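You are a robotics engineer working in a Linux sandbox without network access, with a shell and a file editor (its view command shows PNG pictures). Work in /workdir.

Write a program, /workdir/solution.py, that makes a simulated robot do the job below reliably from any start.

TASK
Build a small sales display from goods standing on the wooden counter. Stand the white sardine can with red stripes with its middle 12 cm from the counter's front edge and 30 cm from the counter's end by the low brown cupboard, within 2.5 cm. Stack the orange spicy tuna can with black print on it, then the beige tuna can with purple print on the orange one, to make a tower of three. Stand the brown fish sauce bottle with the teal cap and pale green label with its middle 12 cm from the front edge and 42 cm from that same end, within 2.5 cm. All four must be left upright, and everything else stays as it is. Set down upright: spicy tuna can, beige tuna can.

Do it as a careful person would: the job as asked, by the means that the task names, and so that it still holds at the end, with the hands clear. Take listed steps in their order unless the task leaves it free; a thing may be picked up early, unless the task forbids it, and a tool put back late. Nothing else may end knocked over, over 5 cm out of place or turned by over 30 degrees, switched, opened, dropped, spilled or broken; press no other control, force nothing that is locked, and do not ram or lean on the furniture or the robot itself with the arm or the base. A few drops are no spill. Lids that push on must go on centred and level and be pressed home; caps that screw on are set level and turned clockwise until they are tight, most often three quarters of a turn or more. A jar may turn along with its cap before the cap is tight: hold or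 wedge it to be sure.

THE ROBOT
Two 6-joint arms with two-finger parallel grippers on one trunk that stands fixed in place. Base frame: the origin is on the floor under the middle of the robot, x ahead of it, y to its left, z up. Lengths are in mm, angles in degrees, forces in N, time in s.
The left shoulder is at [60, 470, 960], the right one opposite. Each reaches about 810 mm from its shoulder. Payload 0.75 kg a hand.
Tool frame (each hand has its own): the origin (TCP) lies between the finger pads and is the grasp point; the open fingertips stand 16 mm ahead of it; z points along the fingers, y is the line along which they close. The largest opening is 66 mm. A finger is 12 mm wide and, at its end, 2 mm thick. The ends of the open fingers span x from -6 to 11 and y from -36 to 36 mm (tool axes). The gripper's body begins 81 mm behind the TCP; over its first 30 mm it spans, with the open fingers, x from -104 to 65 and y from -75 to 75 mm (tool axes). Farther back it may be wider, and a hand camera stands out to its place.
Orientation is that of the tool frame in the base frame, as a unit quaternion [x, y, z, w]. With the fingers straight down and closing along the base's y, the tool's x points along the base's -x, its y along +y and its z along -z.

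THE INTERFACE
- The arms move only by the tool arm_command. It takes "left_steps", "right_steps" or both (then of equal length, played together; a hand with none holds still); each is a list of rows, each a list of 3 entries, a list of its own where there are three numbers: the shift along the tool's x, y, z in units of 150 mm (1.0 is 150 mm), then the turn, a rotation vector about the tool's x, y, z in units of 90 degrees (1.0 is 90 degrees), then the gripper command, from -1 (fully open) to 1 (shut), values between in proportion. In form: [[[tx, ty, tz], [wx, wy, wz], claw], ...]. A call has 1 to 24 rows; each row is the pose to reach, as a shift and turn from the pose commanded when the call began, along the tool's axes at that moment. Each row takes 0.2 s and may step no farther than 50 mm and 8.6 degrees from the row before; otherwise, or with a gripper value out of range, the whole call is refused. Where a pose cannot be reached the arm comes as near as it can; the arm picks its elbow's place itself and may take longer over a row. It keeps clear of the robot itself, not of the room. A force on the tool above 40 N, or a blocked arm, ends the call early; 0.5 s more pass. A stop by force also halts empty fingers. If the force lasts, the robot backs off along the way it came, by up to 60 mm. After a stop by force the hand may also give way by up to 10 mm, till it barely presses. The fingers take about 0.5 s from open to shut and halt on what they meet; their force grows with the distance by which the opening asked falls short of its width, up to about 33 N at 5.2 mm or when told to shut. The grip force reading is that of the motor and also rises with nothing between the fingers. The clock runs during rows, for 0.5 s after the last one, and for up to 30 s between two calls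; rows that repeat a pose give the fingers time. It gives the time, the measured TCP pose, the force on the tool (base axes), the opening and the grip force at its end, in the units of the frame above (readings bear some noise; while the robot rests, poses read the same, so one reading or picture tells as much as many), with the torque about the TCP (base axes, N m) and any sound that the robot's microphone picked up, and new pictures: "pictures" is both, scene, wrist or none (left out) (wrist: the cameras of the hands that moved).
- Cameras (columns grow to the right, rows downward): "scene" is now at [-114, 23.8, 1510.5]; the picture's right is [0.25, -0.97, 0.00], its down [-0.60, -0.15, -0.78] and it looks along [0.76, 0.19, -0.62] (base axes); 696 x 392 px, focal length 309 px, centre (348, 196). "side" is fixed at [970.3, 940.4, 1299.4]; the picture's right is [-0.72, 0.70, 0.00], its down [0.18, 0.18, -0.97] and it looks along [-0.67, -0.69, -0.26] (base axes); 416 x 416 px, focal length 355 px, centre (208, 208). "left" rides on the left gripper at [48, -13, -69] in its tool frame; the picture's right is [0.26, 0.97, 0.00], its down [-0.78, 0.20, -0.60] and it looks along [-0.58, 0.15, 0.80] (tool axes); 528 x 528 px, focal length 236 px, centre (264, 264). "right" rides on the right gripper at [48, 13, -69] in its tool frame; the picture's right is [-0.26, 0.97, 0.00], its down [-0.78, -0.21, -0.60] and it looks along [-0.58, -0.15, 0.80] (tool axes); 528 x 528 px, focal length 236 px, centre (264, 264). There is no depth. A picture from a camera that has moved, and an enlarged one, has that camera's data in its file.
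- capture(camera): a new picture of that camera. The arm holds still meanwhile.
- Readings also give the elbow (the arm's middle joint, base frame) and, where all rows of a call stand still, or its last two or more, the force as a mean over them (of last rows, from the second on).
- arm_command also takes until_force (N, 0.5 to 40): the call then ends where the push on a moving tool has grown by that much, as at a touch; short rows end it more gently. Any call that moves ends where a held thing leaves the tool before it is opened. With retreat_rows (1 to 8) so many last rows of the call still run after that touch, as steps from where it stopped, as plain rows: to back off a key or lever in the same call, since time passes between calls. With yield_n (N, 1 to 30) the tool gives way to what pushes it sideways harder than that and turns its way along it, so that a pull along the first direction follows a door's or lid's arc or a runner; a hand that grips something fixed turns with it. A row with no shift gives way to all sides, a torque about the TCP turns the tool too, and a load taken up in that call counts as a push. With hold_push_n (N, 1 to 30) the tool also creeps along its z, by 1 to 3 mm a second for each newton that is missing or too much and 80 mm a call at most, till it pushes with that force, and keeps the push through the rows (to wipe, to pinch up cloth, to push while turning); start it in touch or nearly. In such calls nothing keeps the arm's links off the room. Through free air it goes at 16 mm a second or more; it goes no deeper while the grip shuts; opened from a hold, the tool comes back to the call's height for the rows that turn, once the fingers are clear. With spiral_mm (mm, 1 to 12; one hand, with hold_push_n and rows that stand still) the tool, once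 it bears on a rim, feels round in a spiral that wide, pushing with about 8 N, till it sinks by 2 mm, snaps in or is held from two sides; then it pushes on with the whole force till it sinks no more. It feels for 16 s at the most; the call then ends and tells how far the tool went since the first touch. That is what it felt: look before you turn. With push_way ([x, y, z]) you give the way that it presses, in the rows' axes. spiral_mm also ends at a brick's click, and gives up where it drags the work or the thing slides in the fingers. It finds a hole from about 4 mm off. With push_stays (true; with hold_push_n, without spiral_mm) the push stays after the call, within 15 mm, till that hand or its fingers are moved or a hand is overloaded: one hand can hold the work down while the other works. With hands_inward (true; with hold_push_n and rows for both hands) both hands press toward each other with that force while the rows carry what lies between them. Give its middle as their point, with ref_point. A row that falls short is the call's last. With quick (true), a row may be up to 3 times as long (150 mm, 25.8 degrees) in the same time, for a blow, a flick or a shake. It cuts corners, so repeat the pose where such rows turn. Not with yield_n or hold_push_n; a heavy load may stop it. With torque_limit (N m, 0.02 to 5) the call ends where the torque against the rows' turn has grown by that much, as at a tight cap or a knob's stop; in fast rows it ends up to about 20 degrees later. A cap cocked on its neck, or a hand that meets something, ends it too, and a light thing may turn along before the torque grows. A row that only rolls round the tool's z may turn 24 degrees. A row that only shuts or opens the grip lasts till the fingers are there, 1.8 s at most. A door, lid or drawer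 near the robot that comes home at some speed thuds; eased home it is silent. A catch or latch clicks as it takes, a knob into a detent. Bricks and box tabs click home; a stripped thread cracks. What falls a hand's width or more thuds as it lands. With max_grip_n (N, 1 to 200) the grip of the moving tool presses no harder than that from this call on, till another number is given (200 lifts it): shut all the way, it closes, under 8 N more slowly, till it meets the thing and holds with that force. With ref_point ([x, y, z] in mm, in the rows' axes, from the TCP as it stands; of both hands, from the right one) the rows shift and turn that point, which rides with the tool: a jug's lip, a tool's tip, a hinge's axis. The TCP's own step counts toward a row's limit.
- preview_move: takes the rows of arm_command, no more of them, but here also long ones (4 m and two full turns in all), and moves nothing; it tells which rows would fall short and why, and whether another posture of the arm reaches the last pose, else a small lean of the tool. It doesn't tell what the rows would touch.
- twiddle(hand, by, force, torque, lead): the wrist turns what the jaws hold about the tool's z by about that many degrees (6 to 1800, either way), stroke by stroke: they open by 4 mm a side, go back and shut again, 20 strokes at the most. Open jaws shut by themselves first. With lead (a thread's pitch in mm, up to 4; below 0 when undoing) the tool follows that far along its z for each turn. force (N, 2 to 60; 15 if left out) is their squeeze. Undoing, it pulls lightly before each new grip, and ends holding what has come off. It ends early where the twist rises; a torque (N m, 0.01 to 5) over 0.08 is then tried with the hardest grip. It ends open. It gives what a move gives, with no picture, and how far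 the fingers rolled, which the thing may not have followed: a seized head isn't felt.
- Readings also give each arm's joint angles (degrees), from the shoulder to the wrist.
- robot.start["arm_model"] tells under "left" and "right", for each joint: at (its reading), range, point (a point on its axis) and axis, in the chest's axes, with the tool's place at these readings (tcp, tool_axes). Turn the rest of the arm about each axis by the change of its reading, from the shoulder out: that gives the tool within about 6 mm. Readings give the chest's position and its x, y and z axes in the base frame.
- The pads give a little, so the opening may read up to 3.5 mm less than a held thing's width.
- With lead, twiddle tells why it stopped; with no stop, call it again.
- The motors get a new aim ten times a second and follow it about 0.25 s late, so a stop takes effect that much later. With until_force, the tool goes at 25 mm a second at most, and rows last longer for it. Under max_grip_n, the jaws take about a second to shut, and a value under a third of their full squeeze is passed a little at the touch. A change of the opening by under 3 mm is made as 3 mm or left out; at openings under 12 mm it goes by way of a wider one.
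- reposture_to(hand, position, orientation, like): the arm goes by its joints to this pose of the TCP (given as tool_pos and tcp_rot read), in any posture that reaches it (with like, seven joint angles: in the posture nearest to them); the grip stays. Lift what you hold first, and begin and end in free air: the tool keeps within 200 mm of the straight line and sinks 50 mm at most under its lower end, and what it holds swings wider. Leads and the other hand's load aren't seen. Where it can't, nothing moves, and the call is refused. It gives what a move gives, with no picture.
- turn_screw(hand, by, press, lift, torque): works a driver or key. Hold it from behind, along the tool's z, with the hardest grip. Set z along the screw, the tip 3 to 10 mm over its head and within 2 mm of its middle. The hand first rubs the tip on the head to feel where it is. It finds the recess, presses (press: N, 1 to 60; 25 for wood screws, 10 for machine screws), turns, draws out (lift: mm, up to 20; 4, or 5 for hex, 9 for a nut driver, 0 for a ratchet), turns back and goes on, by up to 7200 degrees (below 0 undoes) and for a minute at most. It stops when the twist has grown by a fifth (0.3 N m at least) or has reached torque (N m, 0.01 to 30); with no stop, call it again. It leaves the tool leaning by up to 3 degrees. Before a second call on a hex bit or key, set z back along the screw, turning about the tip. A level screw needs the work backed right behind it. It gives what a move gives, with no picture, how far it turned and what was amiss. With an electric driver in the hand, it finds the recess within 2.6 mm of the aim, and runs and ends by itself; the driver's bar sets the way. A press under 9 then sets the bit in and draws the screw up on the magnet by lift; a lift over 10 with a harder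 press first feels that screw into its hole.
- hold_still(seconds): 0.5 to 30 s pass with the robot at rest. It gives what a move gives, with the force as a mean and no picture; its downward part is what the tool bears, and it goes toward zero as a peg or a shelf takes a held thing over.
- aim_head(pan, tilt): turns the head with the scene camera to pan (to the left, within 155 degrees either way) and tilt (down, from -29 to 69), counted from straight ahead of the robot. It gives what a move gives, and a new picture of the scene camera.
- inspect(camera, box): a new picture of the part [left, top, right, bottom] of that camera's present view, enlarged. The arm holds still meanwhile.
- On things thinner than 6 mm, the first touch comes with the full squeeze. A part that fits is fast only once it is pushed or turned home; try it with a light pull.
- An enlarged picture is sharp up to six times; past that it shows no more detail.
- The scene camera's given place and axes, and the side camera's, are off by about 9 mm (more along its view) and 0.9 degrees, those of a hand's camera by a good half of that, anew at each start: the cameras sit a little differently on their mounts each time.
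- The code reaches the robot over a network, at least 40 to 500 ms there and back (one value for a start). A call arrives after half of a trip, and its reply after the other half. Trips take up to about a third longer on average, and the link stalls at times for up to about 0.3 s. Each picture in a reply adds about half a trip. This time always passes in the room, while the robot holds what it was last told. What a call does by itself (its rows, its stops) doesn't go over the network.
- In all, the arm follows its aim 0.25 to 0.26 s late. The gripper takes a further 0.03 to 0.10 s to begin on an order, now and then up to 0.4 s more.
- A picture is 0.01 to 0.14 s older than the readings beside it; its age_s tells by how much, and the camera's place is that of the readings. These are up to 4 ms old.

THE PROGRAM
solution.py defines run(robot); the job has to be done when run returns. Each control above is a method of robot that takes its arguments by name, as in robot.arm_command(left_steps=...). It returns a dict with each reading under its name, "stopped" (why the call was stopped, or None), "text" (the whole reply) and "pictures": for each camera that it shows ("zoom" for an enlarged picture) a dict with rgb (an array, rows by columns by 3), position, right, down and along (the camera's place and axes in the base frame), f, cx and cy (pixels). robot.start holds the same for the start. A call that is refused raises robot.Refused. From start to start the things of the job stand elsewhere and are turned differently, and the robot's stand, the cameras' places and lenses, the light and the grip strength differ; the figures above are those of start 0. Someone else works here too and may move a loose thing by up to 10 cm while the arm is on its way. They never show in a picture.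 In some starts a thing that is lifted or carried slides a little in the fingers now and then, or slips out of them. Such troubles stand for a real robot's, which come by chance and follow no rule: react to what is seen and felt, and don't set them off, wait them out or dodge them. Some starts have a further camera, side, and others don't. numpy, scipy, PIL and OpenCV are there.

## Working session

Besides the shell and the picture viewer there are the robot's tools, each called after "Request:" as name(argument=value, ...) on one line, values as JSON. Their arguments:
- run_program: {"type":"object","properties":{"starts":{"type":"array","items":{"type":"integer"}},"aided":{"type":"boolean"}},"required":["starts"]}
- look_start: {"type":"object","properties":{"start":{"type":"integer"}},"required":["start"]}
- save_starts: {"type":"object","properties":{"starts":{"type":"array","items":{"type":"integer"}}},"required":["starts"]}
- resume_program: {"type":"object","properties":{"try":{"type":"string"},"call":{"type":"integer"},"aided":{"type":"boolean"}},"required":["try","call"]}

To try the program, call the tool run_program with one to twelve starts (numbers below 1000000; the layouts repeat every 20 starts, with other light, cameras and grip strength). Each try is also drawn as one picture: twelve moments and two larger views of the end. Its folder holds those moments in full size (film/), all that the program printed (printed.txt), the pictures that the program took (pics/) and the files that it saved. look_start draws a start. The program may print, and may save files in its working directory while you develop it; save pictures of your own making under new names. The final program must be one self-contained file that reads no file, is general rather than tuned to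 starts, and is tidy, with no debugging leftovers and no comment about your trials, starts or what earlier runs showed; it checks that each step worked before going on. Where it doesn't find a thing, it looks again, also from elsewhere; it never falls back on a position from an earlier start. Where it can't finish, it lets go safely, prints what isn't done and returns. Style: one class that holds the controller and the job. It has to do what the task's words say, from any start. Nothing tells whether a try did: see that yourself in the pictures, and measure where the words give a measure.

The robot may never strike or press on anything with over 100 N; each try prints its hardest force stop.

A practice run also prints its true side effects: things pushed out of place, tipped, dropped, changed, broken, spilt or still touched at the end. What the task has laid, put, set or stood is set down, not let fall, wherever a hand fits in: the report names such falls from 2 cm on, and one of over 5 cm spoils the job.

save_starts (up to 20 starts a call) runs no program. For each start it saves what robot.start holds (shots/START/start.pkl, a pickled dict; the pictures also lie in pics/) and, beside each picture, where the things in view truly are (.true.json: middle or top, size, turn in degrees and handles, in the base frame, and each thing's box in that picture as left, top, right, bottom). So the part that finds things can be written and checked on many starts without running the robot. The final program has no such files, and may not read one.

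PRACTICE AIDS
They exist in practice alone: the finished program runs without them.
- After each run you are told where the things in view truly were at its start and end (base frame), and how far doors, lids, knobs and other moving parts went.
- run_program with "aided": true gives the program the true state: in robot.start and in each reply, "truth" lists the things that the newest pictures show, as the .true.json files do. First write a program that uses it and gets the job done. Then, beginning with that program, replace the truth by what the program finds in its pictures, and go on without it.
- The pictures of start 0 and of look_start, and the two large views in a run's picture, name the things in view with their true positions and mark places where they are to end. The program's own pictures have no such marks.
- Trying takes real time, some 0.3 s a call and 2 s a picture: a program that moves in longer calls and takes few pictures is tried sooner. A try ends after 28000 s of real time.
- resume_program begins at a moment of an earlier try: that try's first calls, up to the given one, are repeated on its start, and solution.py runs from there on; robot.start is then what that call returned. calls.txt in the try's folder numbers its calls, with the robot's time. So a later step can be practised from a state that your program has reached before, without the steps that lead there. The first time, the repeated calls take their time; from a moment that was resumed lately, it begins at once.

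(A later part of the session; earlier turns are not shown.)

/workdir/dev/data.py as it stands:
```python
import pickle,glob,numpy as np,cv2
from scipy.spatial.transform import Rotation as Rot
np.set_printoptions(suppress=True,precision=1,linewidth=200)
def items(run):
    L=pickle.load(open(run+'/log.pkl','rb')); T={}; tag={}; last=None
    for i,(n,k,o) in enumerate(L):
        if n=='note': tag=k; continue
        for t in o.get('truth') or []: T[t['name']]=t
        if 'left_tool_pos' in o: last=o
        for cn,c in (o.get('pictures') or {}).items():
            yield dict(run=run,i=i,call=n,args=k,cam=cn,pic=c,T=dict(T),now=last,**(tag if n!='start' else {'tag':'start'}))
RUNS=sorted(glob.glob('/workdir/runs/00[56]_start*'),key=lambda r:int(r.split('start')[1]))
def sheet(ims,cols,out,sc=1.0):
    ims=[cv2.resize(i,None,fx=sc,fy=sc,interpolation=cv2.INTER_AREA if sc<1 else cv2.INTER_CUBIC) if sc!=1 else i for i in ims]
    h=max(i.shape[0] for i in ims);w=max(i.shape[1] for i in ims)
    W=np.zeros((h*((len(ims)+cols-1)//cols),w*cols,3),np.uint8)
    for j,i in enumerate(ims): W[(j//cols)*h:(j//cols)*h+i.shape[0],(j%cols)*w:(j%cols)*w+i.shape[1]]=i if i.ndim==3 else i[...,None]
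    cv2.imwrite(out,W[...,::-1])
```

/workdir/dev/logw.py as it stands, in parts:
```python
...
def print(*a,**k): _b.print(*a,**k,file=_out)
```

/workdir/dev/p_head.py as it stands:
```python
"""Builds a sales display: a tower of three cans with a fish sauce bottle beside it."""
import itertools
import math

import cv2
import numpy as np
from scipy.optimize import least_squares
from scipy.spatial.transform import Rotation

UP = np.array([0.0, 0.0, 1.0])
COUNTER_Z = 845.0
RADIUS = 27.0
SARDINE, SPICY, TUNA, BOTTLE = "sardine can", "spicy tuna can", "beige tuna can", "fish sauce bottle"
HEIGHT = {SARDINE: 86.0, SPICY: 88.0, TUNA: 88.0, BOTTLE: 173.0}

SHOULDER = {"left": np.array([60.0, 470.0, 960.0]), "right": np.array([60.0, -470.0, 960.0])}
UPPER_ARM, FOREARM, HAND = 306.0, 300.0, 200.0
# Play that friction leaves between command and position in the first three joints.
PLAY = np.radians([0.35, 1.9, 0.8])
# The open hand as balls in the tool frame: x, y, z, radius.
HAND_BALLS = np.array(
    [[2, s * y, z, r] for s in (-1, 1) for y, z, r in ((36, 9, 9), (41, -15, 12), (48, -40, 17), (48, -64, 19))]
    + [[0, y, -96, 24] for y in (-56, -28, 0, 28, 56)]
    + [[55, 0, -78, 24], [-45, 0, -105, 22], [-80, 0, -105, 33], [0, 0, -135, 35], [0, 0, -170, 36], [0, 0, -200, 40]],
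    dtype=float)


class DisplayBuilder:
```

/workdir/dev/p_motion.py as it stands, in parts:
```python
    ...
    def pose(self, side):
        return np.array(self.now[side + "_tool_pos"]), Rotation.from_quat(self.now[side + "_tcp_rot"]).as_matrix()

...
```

View /workdir/pics/a.png

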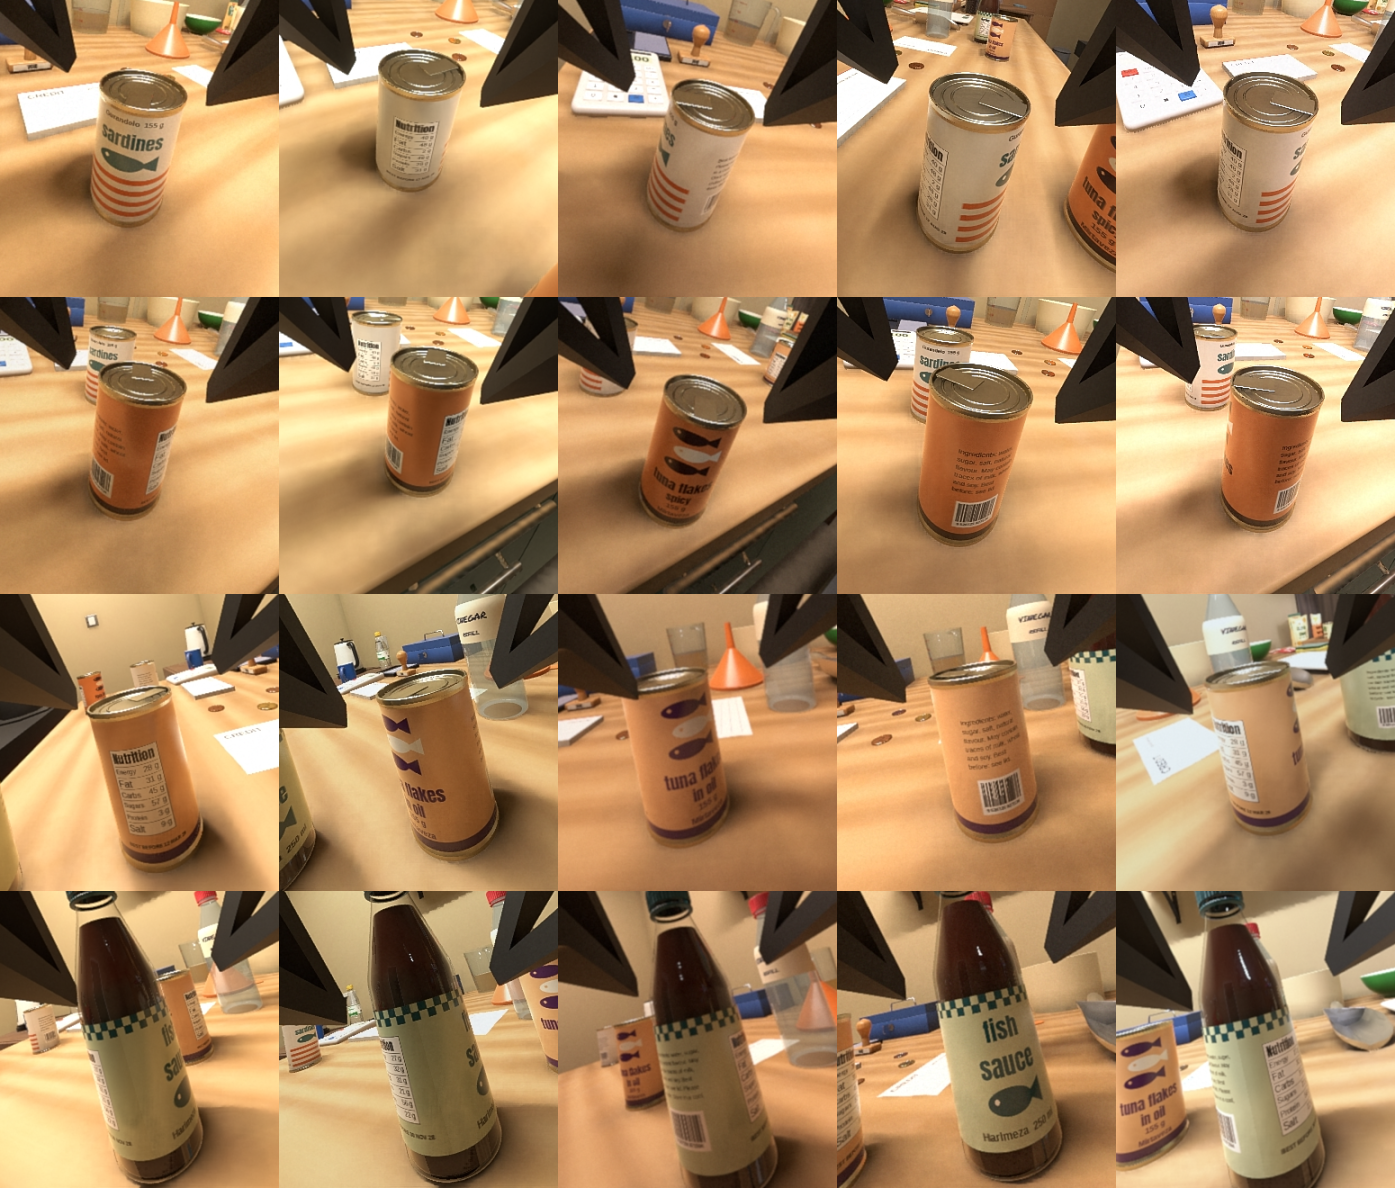

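```bash
cd /workdir; python3 - <<'E'
s=open('dev/p_head.py').read()
s=s.replace('''
SHOULDER =''','''# Each good as a body of revolution: runs (height, radius) of its side, and the rings that show on it.
CAN_SIDE = [((6.0, 26.4), (82.0, 26.4))]
SIDES = {SARDINE: CAN_SIDE, SPICY: CAN_SIDE, TUNA: CAN_SIDE,
         BOTTLE: [((8.0, 27.0), (95.0, 27.0)), ((112.0, 25.0), (145.0, 15.0)), ((160.0, 16.0), (171.0, 16.0))]}
RINGS = {SARDINE: [(4.0, 26.4), (82.0, 26.4)], SPICY: [(4.0, 26.4), (11.0, 26.4), (84.0, 26.4)],
         TUNA: [(4.0, 26.4), (11.0, 26.4), (84.0, 26.4)], BOTTLE: [(1.0, 27.0), (17.0, 27.0), (88.0, 27.0)]}
TOP_RADIUS = {SARDINE: 27.0, SPICY: 27.0, TUNA: 27.0, BOTTLE: 16.0}

SHOULDER =''',1)
open('dev/p_head.py','w').write(s)
E
cat > dev/p_vision.py <<'E'
    # ------------------------------------------------------------------ outlines in pictures

    @staticmethod
    def project(view, points):
        d = np.asarray(points, float) - view["position"]
        depth = np.maximum(d @ view["along"], 1.0)
        return np.stack([view["cx"] - 0.5 + view["f"] * (d @ view["right"]) / depth,
                         view["cy"] - 0.5 + view["f"] * (d @ view["down"]) / depth], axis=-1)

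    @staticmethod
    def on_counter(view, pixels):
        """Where the rays through the pixels meet the counter's top."""
        uv = (np.asarray(pixels, float) + 0.5 - [view["cx"], view["cy"]]) / view["f"]
        rays = view["along"] + uv[..., :1] * view["right"] + uv[..., 1:] * view["down"]
        return view["position"] + rays * (COUNTER_Z - view["position"][2]) / np.minimum(rays[..., 2:], -1e-3)

    @staticmethod
    def sample(image, pixels):
        flat = pixels.reshape(-1, pixels.shape[-2], 2).astype(np.float32)
        values = cv2.remap(image, flat[..., 0], flat[..., 1], cv2.INTER_LINEAR)
        return values.reshape(pixels.shape[:-1] + image.shape[2:])

    @staticmethod
    def prepare(picture, hidden=None):
        """A picture with its colour gradients, and a map per direction of how near an edge is."""
        view = dict(picture)
        lab = cv2.cvtColor(picture["rgb"].astype(np.float32) / 255, cv2.COLOR_RGB2Lab)
        lab = cv2.GaussianBlur(lab, (0, 0), 0.9)
        gx, gy = cv2.Sobel(lab, -1, 1, 0, scale=0.125), cv2.Sobel(lab, -1, 0, 1, scale=0.125)
        xx, yy, xy = (gx * gx).sum(2), (gy * gy).sum(2), (gx * gy).sum(2)
        power = np.hypot(xx - yy, 2 * xy)
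        angle = 0.5 * np.arctan2(2 * xy, xx - yy)
        floor = max(0.5, 6.0 * float(np.percentile(power, 35)))
        grid = np.mgrid[:power.shape[0], :power.shape[1]].astype(np.float32)
        ridge = power / (power + floor)
        for way in (1, -1):
            ridge *= power >= cv2.remap(power, grid[1] + way * np.cos(angle), grid[0] + way * np.sin(angle), cv2.INTER_LINEAR)
        usable = np.ones(power.shape, np.float32) if hidden is None else (~hidden).astype(np.float32)
        near = []
        for k in range(12):
            facing = ridge * usable * np.cos(angle - k * np.pi / 12) ** 16
            near.append(cv2.GaussianBlur(cv2.dilate(facing, np.ones((5, 5))), (0, 0), 1.5))
        near = np.array(near)
        view.update(tensor=np.dstack([xx, yy, xy]), floor=floor, usable=usable, near=near - 0.7 * near.mean(0))
        return view

    def outline(self, view, name, feet, axes):
        """Pixels, unit normals and visibility of points on a good's outline and rings, for many poses at once."""
        marks = []
        for (h0, r0), (h1, r1) in SIDES[name]:
            for t, way in itertools.product(np.linspace(0, 1, 2 + int((h1 - h0) / 4)), (-1, 1)):
                marks.append((h0 + t * (h1 - h0), r0 + t * (r1 - r0), (r1 - r0) / (h1 - h0), way, 0))
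        for height, radius in RINGS[name]:
            marks += [(height, radius, 0, way, 1) for way in np.linspace(-0.8, 0.8, 12)]
        marks += [(HEIGHT[name], TOP_RADIUS[name], 0, way, 2) for way in np.linspace(-1, 1, 26, endpoint=False)]
        height, radius, slope, way, kind = np.array(marks).T
        axes = np.broadcast_to(axes, feet.shape)[:, None]
        to_eye = view["position"] - feet[:, None]
        eye_height = (to_eye * axes).sum(-1)
        front = to_eye - eye_height[..., None] * axes
        distance = np.linalg.norm(front, axis=-1) + 1e-6
        front = front / distance[..., None]
        aside = np.cross(axes, front)
        rim = np.arccos(np.clip((radius + slope * (eye_height - height)) / distance, -1, 1))
        angle = way * np.where(kind == 2, np.pi, rim)
        cos, sin = np.cos(angle)[..., None], np.sin(angle)[..., None]
        outward = cos * front + sin * aside
        points = feet[:, None] + height[:, None] * axes + radius[:, None] * outward
        tangents = np.where(kind[:, None] == 0, axes + slope[:, None] * outward, cos * aside - sin * front)
        pixels = self.project(view, points)
        normals = (self.project(view, points + 0.1 * tangents) - pixels)[..., ::-1] * [1, -1]
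        normals /= np.linalg.norm(normals, axis=-1, keepdims=True) + 1e-9
        from_above = eye_height > height
        seen = (kind != 2) | np.where(from_above, np.abs(angle) > 0.8 * rim, np.abs(angle) < 0.9 * rim)
        seen &= (pixels > 2).all(-1) & (pixels < np.array(view["usable"].shape[::-1]) - 3).all(-1)
        return pixels, normals, seen

    def rough_scores(self, view, name, feet, axes):
        scores, axes = [], np.broadcast_to(axes, feet.shape)
        for i in range(0, len(feet), 2000):
            pixels, normals, seen = self.outline(view, name, feet[i:i + 2000], axes[i:i + 2000])
            u, v = np.moveaxis(np.rint(pixels * seen[..., None]).astype(int), -1, 0)
            way = np.rint(np.arctan2(normals[..., 1], normals[..., 0]) * 12 / np.pi).astype(int) % 12
            weight = seen * view["usable"][v, u]
            scores.append((view["near"][way, v, u] * weight).sum(1) / np.maximum(weight.sum(1), 0.6 * seen.shape[1]))
        return np.concatenate(scores)

    def edge_offsets(self, view, pixels, normals, reach):
        """Offset along its normal to the likeliest edge near each pixel, and that edge's clarity (0 to 1)."""
        steps = np.arange(-2 * reach - 1, 2 * reach + 1.01, 0.5)
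        line = pixels[:, None] + steps[:, None] * normals[:, None]
        xx, yy, xy = np.moveaxis(self.sample(view["tensor"], line), -1, 0)
        nx, ny = normals[:, :1], normals[:, 1:]
        power = np.maximum(xx * nx * nx + yy * ny * ny + 2 * xy * nx * ny, 0)
        clarity = power / (power + view["floor"]) * (power / (xx + yy + 1e-6)) ** 4
        clarity *= self.sample(view["usable"], line) > 0.99
        strength = np.sqrt(power)
        before, here, after = strength[:, :-2], strength[:, 1:-1], strength[:, 2:]
        offsets = steps[1:-1] + 0.25 * np.clip((before - after) / np.minimum(before - 2 * here + after, -1e-6), -1, 1)
        clarity = clarity[:, 1:-1] * (here >= before) * (here > after)
        best = np.argmax(clarity * np.exp(-0.5 * (offsets / reach) ** 2), axis=1)
        rows = np.arange(len(pixels))
        return offsets[rows, best], clarity[rows, best]

    def refine(self, view, name, foot, axis, shift, lean):
        """Draws a pose onto the picture's edges; shift (mm, per axis) and lean (degrees) say how free it is.

        Returns the share of the outline that lies on edges, the foot and the axis.
        """
        side = np.linalg.svd(axis[None])[2][1:]
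        half = 0.5 * HEIGHT[name]
        spread = np.r_[np.broadcast_to(shift, 3), lean, lean]

        def poses(changes):
            axes = axis + np.radians(changes[:, 3:]) @ side
            axes /= np.linalg.norm(axes, axis=1, keepdims=True)
            return foot + half * axis + changes[:, :3] - half * axes, axes

        change = np.zeros(5)
        for reach in (4.0, 3.0, 3.0, 2.0, 2.0, 1.5, 1.5, 1.0, 1.0):
            pixels, normals, seen = self.outline(view, name, *poses(change + np.vstack([np.zeros(5), 0.1 * np.eye(5)])))
            offsets, clarity = self.edge_offsets(view, pixels[0], normals[0], reach)
            slopes = ((pixels[1:] - pixels[0]) * normals[0]).sum(-1).T * 10
            step = np.zeros(5)
            for _ in range(4):
                weight = seen[0] * clarity / (1 + ((offsets - slopes @ step) / (0.6 * reach)) ** 2) ** 2 / (2 * reach) ** 2
                step = np.linalg.solve((slopes.T * weight) @ slopes + np.diag(spread ** -2),
                                       (slopes.T * weight) @ offsets - change / spread ** 2)
            change += step
        counted = seen[0] * (self.sample(view["usable"], pixels[:1])[0] > 0.99)
        on_edge = clarity * np.exp(-0.5 * (offsets - slopes @ step) ** 2)
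        feet, axes = poses(change[None])
        return (on_edge * counted).sum() / max(counted.sum(), 0.5 * len(counted)), feet[0], axes[0]

    @staticmethod
    def peaks(scores, places, count, apart):
        """Indices of the best scores whose places lie apart."""
        scores, chosen = scores.copy(), []
        while len(chosen) < count and np.isfinite(scores.max()):
            chosen.append(int(np.argmax(scores)))
            scores[np.linalg.norm(places - places[chosen[-1]], axis=1) < apart] = -np.inf
        return chosen

    def fit_near(self, view, name, foot, axis, reach, lean=6.0):
        """The best (score, foot, axis) of a good within about reach (mm) and lean (degrees) of the given pose."""
        middle = foot + 0.5 * HEIGHT[name] * axis
        sight = middle - view["position"]
        step = 3.0 * np.linalg.norm(sight) / view["f"]
        frame = np.linalg.svd(sight[None])[2]
        across = np.arange(-(reach // step), reach // step + 1) * step
        shifts = np.array(list(itertools.product(np.linspace(-reach, reach, 2 * int(reach / 8) + 3), across, across)))
        rolls = Rotation.from_rotvec(np.outer(np.linspace(-lean, lean, 2 * int(lean / 5) + 1), frame[0]), degrees=True)
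        axes = np.repeat(rolls.apply(axis), len(shifts), axis=0)
        shifts = np.tile(shifts, (len(rolls), 1))
        feet = middle + shifts @ frame - 0.5 * HEIGHT[name] * axes
        scores = self.rough_scores(view, name, feet, axes)
        starts = self.peaks(scores, shifts * [0.4, 1, 1], 6, 1.6 * step)
        return max((self.refine(view, name, feet[i], axes[i], 15.0, lean) for i in starts), key=lambda fit: fit[0])

E
cat > dev/lib.py <<'E'
from data import *
import time
src=''.join(open('/workdir/dev/'+f).read() for f in ['p_head.py','p_motion.py','p_plan.py','p_vision.py']+[f for f in ['p_scene.py'] if glob.glob('/workdir/dev/'+f)])
exec(src)
B=DisplayBuilder.__new__(DisplayBuilder)
NM={'sardine can':SARDINE,'spicy tuna can':SPICY,'tuna can':TUNA,'fish sauce bottle':BOTTLE}
def draw(view,fits,sc=1,col=(0,255,0)):
    im=cv2.resize(view['rgb'],None,fx=sc,fy=sc,interpolation=cv2.INTER_CUBIC)
    for name,foot,axis in fits:
        p,n,s=B.outline(view,name,foot[None],axis)
        for q in p[0][s[0]]: cv2.circle(im,tuple(np.round((q+.5)*sc-.5).astype(int)),1 if sc>1 else 0,col,-1)
    return im
def text(im,t,y=14): cv2.putText(im,t,(3,y),0,0.45,(0,0,0),3); cv2.putText(im,t,(3,y),0,0.45,(0,255,255),1); return im
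E
cat > dev/e5.py <<'E'
from lib import *
ims=[];res=[]
for r in RUNS:
    for it in items(r):
        if it['tag']!='hand': continue
        t=time.time()
        v=B.prepare(it['pic']); n=NM[it['name']]; f0=np.array([*it['T'][it['name']]['centre'][:2],845.])
        s,f,a=B.fit_near(v,n,f0,UP,32)
        res.append((r,it['i'],s,f,a))
        if it['back']==60: print()
        print(f"{r.split('start')[1]:>2} {n[:5]} {s:.2f}",np.round(f+a*50-f0-UP*50).astype(int),np.round(np.degrees(a[:2])).astype(int),end=' | ')
        if it['back']==85 and int(r.split('start')[1]) in (2,7,11,13,17): ims.append(text(draw(v,[(n,f,a)],2)[:660,280:760][::-1,::-1].copy(),f'{s:.2f}'))
print(time.time()-t)
pickle.dump(res,open('fits.pkl','wb'))
sheet([ims[j*4+i] for i in range(4) for j in range(5)],5,'/workdir/pics/a.png',0.55)
E
cd dev; sed -i "s/if it\['back'\]==60: print()/if it['back']==130: print()/" e5.py; python3 e5.py
```

```text
 1 sardi 0.53 [ -3   3 -16] [ 2 -2] |  1 sardi 0.70 [ 0  8 -4] [-1 -1] |  1 sardi 0.69 [ 0  8 -4] [-1  0] | 
 1 spicy 0.70 [-4  7 -6] [-1 -3] |  1 spicy 0.69 [-4  5 -5] [-2 -2] |  1 spicy 0.71 [-5  4 -5] [-1 -3] | 
 1 beige 0.65 [-1 -4  8] [ 2 -2] |  1 beige 0.57 [ 4 -2  6] [ 1 -1] |  1 beige 0.53 [ 4 -2  5] [-1  0] | 
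 1 fish  0.55 [ -7  -3 -24] [0 1] |  1 fish  0.58 [ -6  -1 -23] [1 1] |  1 fish  0.61 [ -5  -1 -20] [4 2] | 
 2 sardi 0.71 [ 6 -2 -4] [0 0] |  2 sardi 0.67 [ 6 -3 -3] [0 0] |  2 sardi 0.67 [ 6 -4 -3] [0 0] | 
 2 spicy 0.67 [ 8  1 -3] [0 0] |  2 spicy 0.67 [ 7 -1 -3] [0 0] |  2 spicy 0.63 [ 7 -1 -2] [0 0] | 
 2 beige 0.68 [ -2  -3 -17] [-1  3] |  2 beige 0.71 [ -5   2 -15] [-2  2] |  2 beige 0.69 [ -4   2 -13] [-2  2] | 
 2 fish  0.49 [  8   3 -14] [-5  2] |  2 fish  0.53 [ -3   8 -14] [-2  2] |  2 fish  0.42 [  4  15 -12] [-4  3] | 
 3 sardi 0.67 [ 5 -4  2] [-1  1] |  3 sardi 0.63 [ 3 -4 -3] [-2 -1] |  3 sardi 0.61 [ 2 -5 -1] [-2 -1] | 
 3 spicy 0.67 [-1 -7  0] [ 2 -1] |  3 spicy 0.73 [ 0 -3  3] [0 0] |  3 spicy 0.72 [-1 -2  3] [0 0] | 
 3 beige 0.65 [-7 -7 -1] [-1  0] |  3 beige 0.66 [-8 -5 -1] [1 0] |  3 beige 0.62 [-9 -5  0] [1 1] | 
 3 fish  0.55 [-13  -2 -23] [ 0 -2] |  3 fish  0.61 [-13  -1 -14] [3 1] |  3 fish  0.64 [-13  -2 -14] [2 0] | 
 5 sardi 0.68 [ 6 -6 -4] [-2 -1] |  5 sardi 0.69 [ 3 -7 -3] [-2 -1] |  5 sardi 0.63 [ 1 -6 -2] [ 0 -1] | 
 5 spicy 0.70 [ 8 -8 -3] [ 1 -1] |  5 spicy 0.67 [ 4 -8 -1] [-1  0] |  5 spicy 0.66 [ 3 -9 -2] [-1  0] | 
 5 beige 0.70 [-8  9  5] [-1 -2] |  5 beige 0.66 [-7 10  3] [-1 -1] |  5 beige 0.61 [-7 10  4] [ 1 -1] | 
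 5 fish  0.71 [-22  -1 -20] [ 2 -1] |  5 fish  0.63 [-19   0 -17] [ 2 -1] |  5 fish  0.57 [-18   0 -12] [ 1 -1] | 
 6 sardi 0.75 [ 2  9 -7] [-4 -3] |  6 sardi 0.66 [-2  6 -5] [-4 -3] |  6 sardi 0.68 [-3  5 -5] [-4 -3] | 
 6 spicy 0.75 [5 0 2] [-3 -5] |  6 spicy 0.72 [-3 -8  6] [-4 -3] |  6 spicy 0.74 [ -4 -10   5] [-3 -3] | 
 6 beige 0.66 [ 8  8 17] [1 0] |  6 beige 0.62 [ 3 11 14] [-1  0] |  6 beige 0.65 [ 1 11 13] [-1  0] | 
 6 fish  0.60 [ -8   8 -17] [-2  0] |  6 fish  0.60 [-10  15 -14] [0 0] |  6 fish  0.61 [-10  15 -14] [0 0] | 
 7 sardi 0.69 [ 21 -15   3] [-2  0] |  7 sardi 0.68 [ 16 -10   4] [-1  0] |  7 sardi 0.64 [15 -9  4] [-1  0] | 
 7 spicy 0.70 [ 14 -17   7] [0 2] |  7 spicy 0.64 [ 11 -12   7] [1 1] |  7 spicy 0.60 [ 10 -10   7] [1 1] | 
 7 beige 0.65 [ 6 -6 -2] [-3  0] |  7 beige 0.61 [ 4 -7 -3] [-3  0] |  7 beige 0.63 [ 1 -9 -2] [-1  2] | 
 7 fish  0.57 [  3  -1 -12] [1 3] |  7 fish  0.57 [  0  -3 -10] [0 2] |  7 fish  0.47 [ 9  2 -6] [-1  1] | 
 9 sardi 0.73 [-4 -7 -1] [2 3] |  9 sardi 0.63 [ 0 -4 -3] [2 2] |  9 sardi 0.76 [-2 -1 -2] [2 3] | 
 9 spicy 0.77 [-2 -8 -5] [4 2] |  9 spicy 0.73 [-1 -1 -3] [2 3] |  9 spicy 0.69 [ 0  0 -3] [3 2] | 
 9 beige 0.64 [ 1 10  2] [-4  1] |  9 beige 0.63 [1 6 0] [-4  0] |  9 beige 0.65 [2 6 3] [-4 -1] | 
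 9 fish  0.54 [ 14   1 -16] [-1  4] |  9 fish  0.50 [13  1 -5] [1 3] |  9 fish  0.42 [  8  -4 -11] [-1  1] | 
11 sardi 0.65 [ 10   9 -11] [-3 -7] | 11 sardi 0.70 [  6  -2 -13] [-5 -7] | 11 sardi 0.69 [  4  -5 -13] [-5 -6] | 
11 spicy 0.72 [ 21   5 -14] [-4 -7] | 11 spicy 0.63 [  9  -2 -12] [-5 -5] | 11 spicy 0.65 [  6  -4 -13] [-5 -5] | 
11 beige 0.63 [ 6 22  5] [-2 -1] | 11 beige 0.64 [ 3 18  3] [ 1 -2] | 11 beige 0.55 [ 2 17  0] [ 2 -1] | 
11 fish  0.59 [  9   7 -21] [1 3] | 11 fish  0.55 [  1   3 -20] [1 2] | 11 fish  0.53 [  0   4 -20] [1 2] | 
12 sardi 0.76 [-4  5  3] [1 0] | 12 sardi 0.72 [-2  4  1] [-1  2] | 12 sardi 0.65 [0 3 1] [ 2 -1] | 
12 spicy 0.74 [-3  0  1] [1 1] | 12 spicy 0.74 [-4  2  1] [0 2] | 12 spicy 0.75 [-4  2  1] [0 1] | 
12 beige 0.65 [ -8   7 -21] [-4  1] | 12 beige 0.67 [-10  10 -19] [-4  1] | 12 beige 0.67 [-10  11 -17] [-4  1] | 
12 fish  0.66 [ -7  12 -30] [-5  2] | 12 fish  0.61 [ -9  15 -26] [-5  3] | 12 fish  0.62 [ -7  15 -24] [-5  2] | 
13 sardi 0.73 [ 4 14  2] [-1 -1] | 13 sardi 0.68 [ 2 12  2] [-1  0] | 13 sardi 0.69 [ 2 11  2] [-1  1] | 
13 spicy 0.74 [-9  7  2] [ 2 -3] | 13 spicy 0.72 [-11   6   2] [-1 -1] | 13 spicy 0.73 [-11   6   3] [-1 -1] | 
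13 beige 0.64 [1 0 2] [ 3 -1] | 13 beige 0.61 [-3 -1  3] [ 0 -1] | 13 beige 0.57 [-3 -1  4] [-1 -1] | 
13 fish  0.60 [ -3  -2 -10] [2 0] | 13 fish  0.52 [-2 -3 -9] [ 1 -1] | 13 fish  0.58 [-2 -3 -9] [ 0 -1] | 
14 sardi 0.70 [ 2 -3  1] [-1  2] | 14 sardi 0.63 [ 2 -3 -1] [ 0 -2] | 14 sardi 0.62 [ 2 -3  0] [ 0 -2] | 
14 spicy 0.58 [-1 -6 -2] [2 0] | 14 spicy 0.56 [-1 -4 -1] [3 0] | 14 spicy 0.56 [ 0 -4 -4] [2 1] | 
14 beige 0.66 [-3  9  0] [ 0 -1] | 14 beige 0.58 [-4  7  1] [2 1] | 14 beige 0.46 [11 15 -4] [2 0] | 
14 fish  0.52 [ 15  12 -11] [-3 -1] | 14 fish  0.53 [ 1  8 -9] [3 1] | 14 fish  0.60 [  1   9 -12] [0 0] | 
17 sardi 0.71 [-3 -3 -2] [-1  0] | 17 sardi 0.72 [-4 -4 -2] [-1  0] | 17 sardi 0.70 [-5 -4 -2] [0 0] | 
17 spicy 0.68 [-1 -7 -2] [ 2 -1] | 17 spicy 0.71 [-4 -7  0] [0 0] | 17 spicy 0.71 [-4 -6  0] [1 0] | 
17 beige 0.63 [ 6 -3  5] [-2  0] | 17 beige 0.57 [ 7 -2  4] [ 1 -2] | 17 beige 0.60 [4 0 4] [0 0] | 
17 fish  0.60 [  0   5 -18] [1 1] | 17 fish  0.53 [  0   8 -18] [1 0] | 17 fish  0.57 [  0   7 -18] [1 0] | 1.7067294120788574
```

View /workdir/pics/a.png

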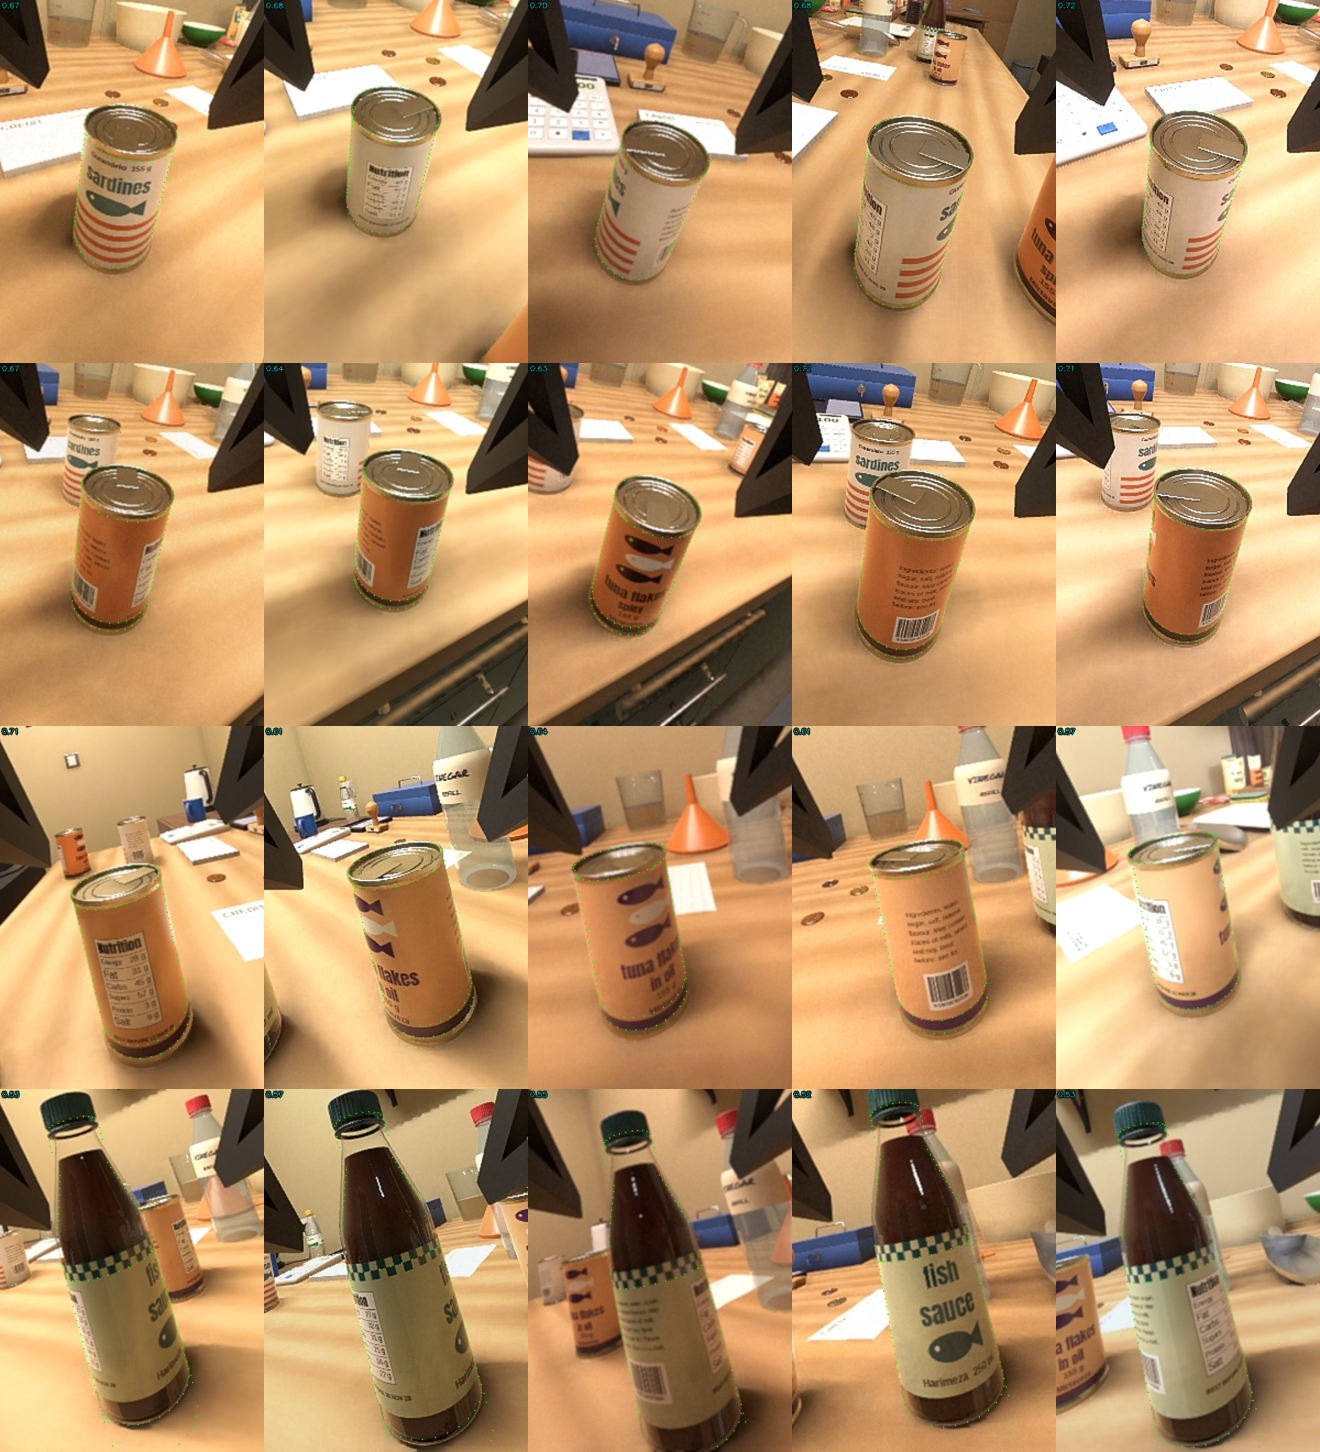

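```bash
cd /workdir/dev; cat > e6.py <<'E'
from lib import *
import sys
fits={(r,i):(s,f,a) for r,i,s,f,a in pickle.load(open('fits.pkl','rb'))}
acc={}
for r in RUNS:
    for it in items(r):
        if it['tag']!='hand' or it['back']==130: continue
        n=NM[it['name']]; s,f,a=fits[r,it['i']]; v=it['pic']
        if n==BOTTLE:
            if it['back']!=85: continue
            v=B.prepare(v); s,f,a=B.fit_near(v,n,np.array([*it['T'][it['name']]['centre'][:2],845.]),UP,24); print(round(s,2),np.round(f-[*it['T'][it['name']]['centre'][:2],845]),end=' ')
        e=v['position']-f; fr=e-(e@a)*a; D=np.linalg.norm(fr); fr/=D; sd=np.cross(a,fr)
        H=np.arange(180 if n==BOTTLE else 95,-10,-0.2)[:,None]
        rr=np.arange(8,33,0.2)[None]
        ph=np.arccos(rr/D)
        sil=[B.sample(v['rgb'].astype(np.float32),B.project(v,f+H[...,None]*a+(rr*np.cos(ph))[...,None]*fr+w*(rr*np.sin(ph))[...,None]*sd)) for w in(1,-1)]
        ph=np.linspace(-.8,.8,60)[None]; R0=27 if n==BOTTLE else 26.4
        un=B.sample(v['rgb'].astype(np.float32),B.project(v,f+H[...,None]*a+R0*np.cos(ph)[...,None]*fr+R0*np.sin(ph)[...,None]*sd))
        acc.setdefault(n,[]).append(np.hstack([sil[0][:,::-1],un,sil[1]]))
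ims=[]
for n,l in acc.items():
    l=np.array(l); m=(255*(np.median(l,0)/255)**.8).astype(np.uint8); top=180 if n==BOTTLE else 95
    for h in range(0,top,10):
        y=int((top-h)*5); cv2.line(m,(120,y),(130,y),(0,255,0)); cv2.putText(m,str(h),(95,y+4),0,.35,(0,255,0))
    for r_ in(10,15,20,25,27,30): cv2.line(m,(185+(r_-8)*5,0),(185+(r_-8)*5,12),(0,255,0))
    ims.append(m)
    g=np.abs(np.diff(cv2.GaussianBlur(l[:,:,135:175].mean(2).transpose(1,0,2).reshape(l.shape[1],-1),(1,5),0),axis=0)).mean(1)
    print('\n',n,'rings',[(round(top-.2*i-.1,1),round(float(g[i]),1)) for i in range(1,len(g)-1) if g[i]==g[max(0,i-6):i+7].max() and g[i]>1.2])
    out=[]
    for h in (range(2,175,6) if n==BOTTLE else (1,20,40,60,75,85)):
        y=int((top-h)*5); p=np.concatenate([l[:,y-3:y+3,185:].mean(1),l[:,y-3:y+3,:125][:,:,::-1].mean(1)]); g=np.median(np.linalg.norm(np.diff(p,axis=1),axis=2),0)
        out.append((h,round(8.1+.2*int(np.argmax(cv2.GaussianBlur(g[:,None],(1,5),0))),1)))
    print(out)
sheet(ims,4,'/workdir/pics/a.png')
E
sed -i 's/BOTTLE: \[(1.0, 27.0), (17.0, 27.0), (88.0, 27.0)\]/BOTTLE: [(1.0, 26.5), (14.0, 27.0), (80.0, 27.0)]/; s/((8.0, 27.0), (95.0, 27.0)), ((112.0, 25.0), (145.0, 15.0))/((8.0, 27.0), (80.0, 27.0)), ((105.0, 23.0), (140.0, 13.0))/' p_head.py; python3 e6.py
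```

```text
0.69 [ -4.  -1. -10.] 0.6 [1. 8. 2.] 0.67 [-13.  -1.  -2.] 0.73 [-19.   4.  -4.] 0.66 [-7. 17. -1.] 0.7 [ 0. -4.  2.] 0.66 [11. -4.  2.] 0.65 [ 3.  5. -7.] 0.72 [ -5.  16. -12.] 0.64 [ 0. -1.  4.] 0.68 [ 3. 10.  1.] 0.62 [-1.  7. -4.] 
 sardine can rings [(92.1, 3.5), (87.3, 13.1), (82.1, 7.5), (77.9, 1.9), (64.9, 1.6), (60.7, 2.6), (56.5, 2.2), (51.7, 1.8), (49.5, 1.3), (46.5, 1.8), (44.5, 1.6), (41.1, 1.9), (38.7, 2.5), (34.7, 2.7), (32.5, 2.7), (29.9, 2.9), (26.3, 2.3), (21.3, 2.6), (17.7, 2.8), (13.3, 2.4), (8.9, 2.1), (4.1, 3.0), (1.1, 1.4), (-1.3, 2.9)]
[(1, 26.3), (20, 26.5), (40, 26.5), (60, 26.5), (75, 26.5), (85, 27.1)]

 spicy tuna can rings [(88.3, 17.1), (84.1, 7.3), (67.9, 3.1), (65.9, 3.2), (60.7, 3.2), (57.3, 2.2), (55.3, 2.5), (52.7, 2.3), (50.7, 1.5), (47.9, 1.9), (46.3, 1.8), (40.1, 2.1), (33.7, 3.3), (29.5, 1.5), (21.1, 2.6), (17.9, 1.2), (15.9, 2.1), (11.1, 6.0), (5.7, 5.8), (0.1, 3.8)]
[(1, 25.5), (20, 26.1), (40, 26.5), (60, 26.5), (75, 26.5), (85, 26.9)]

 beige tuna can rings [(94.3, 5.8), (92.5, 5.5), (88.5, 10.2), (86.5, 9.0), (83.9, 6.4), (82.1, 2.4), (67.7, 1.4), (65.3, 2.0), (60.5, 2.2), (58.3, 1.6), (55.5, 1.5), (52.9, 1.3), (50.9, 1.4), (46.5, 1.4), (39.5, 1.6), (35.5, 1.4), (33.9, 1.9), (20.5, 1.4), (14.1, 1.4), (11.1, 4.1), (9.5, 4.5), (5.7, 2.8), (3.9, 5.4), (0.7, 2.8), (-1.5, 2.7)]
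[(1, 25.1), (20, 26.5), (40, 26.5), (60, 26.5), (75, 26.7), (85, 27.1)]

 fish sauce bottle rings [(167.7, 6.9), (152.9, 3.9), (150.7, 4.3), (147.3, 6.3), (143.9, 5.4), (136.9, 7.4), (84.3, 6.1), (81.7, 3.2), (75.9, 4.6), (73.3, 2.5), (69.9, 1.4), (67.7, 1.3), (63.3, 1.3), (61.1, 2.2), (56.9, 1.2), (53.3, 2.1), (50.7, 1.6), (45.1, 2.6), (39.7, 2.1), (28.7, 1.7), (23.5, 1.4), (21.5, 1.9), (18.7, 1.5), (14.1, 13.1), (9.7, 1.3), (4.1, 3.5), (0.9, 3.0), (-2.9, 1.8), (-7.5, 2.1)]
[(2, 26.9), (8, 27.1), (14, 27.3), (20, 27.3), (26, 27.1), (32, 27.3), (38, 27.5), (44, 27.3), (50, 27.1), (56, 27.1), (62, 27.1), (68, 27.5), (74, 26.5), (80, 27.1), (86, 24.7), (92, 24.9), (98, 24.5), (104, 23.3), (110, 21.5), (116, 19.9), (122, 18.3), (128, 16.7), (134, 14.9), (140, 13.1), (146, 13.7), (152, 11.9), (158, 14.7), (164, 15.7), (170, 15.7)]
```

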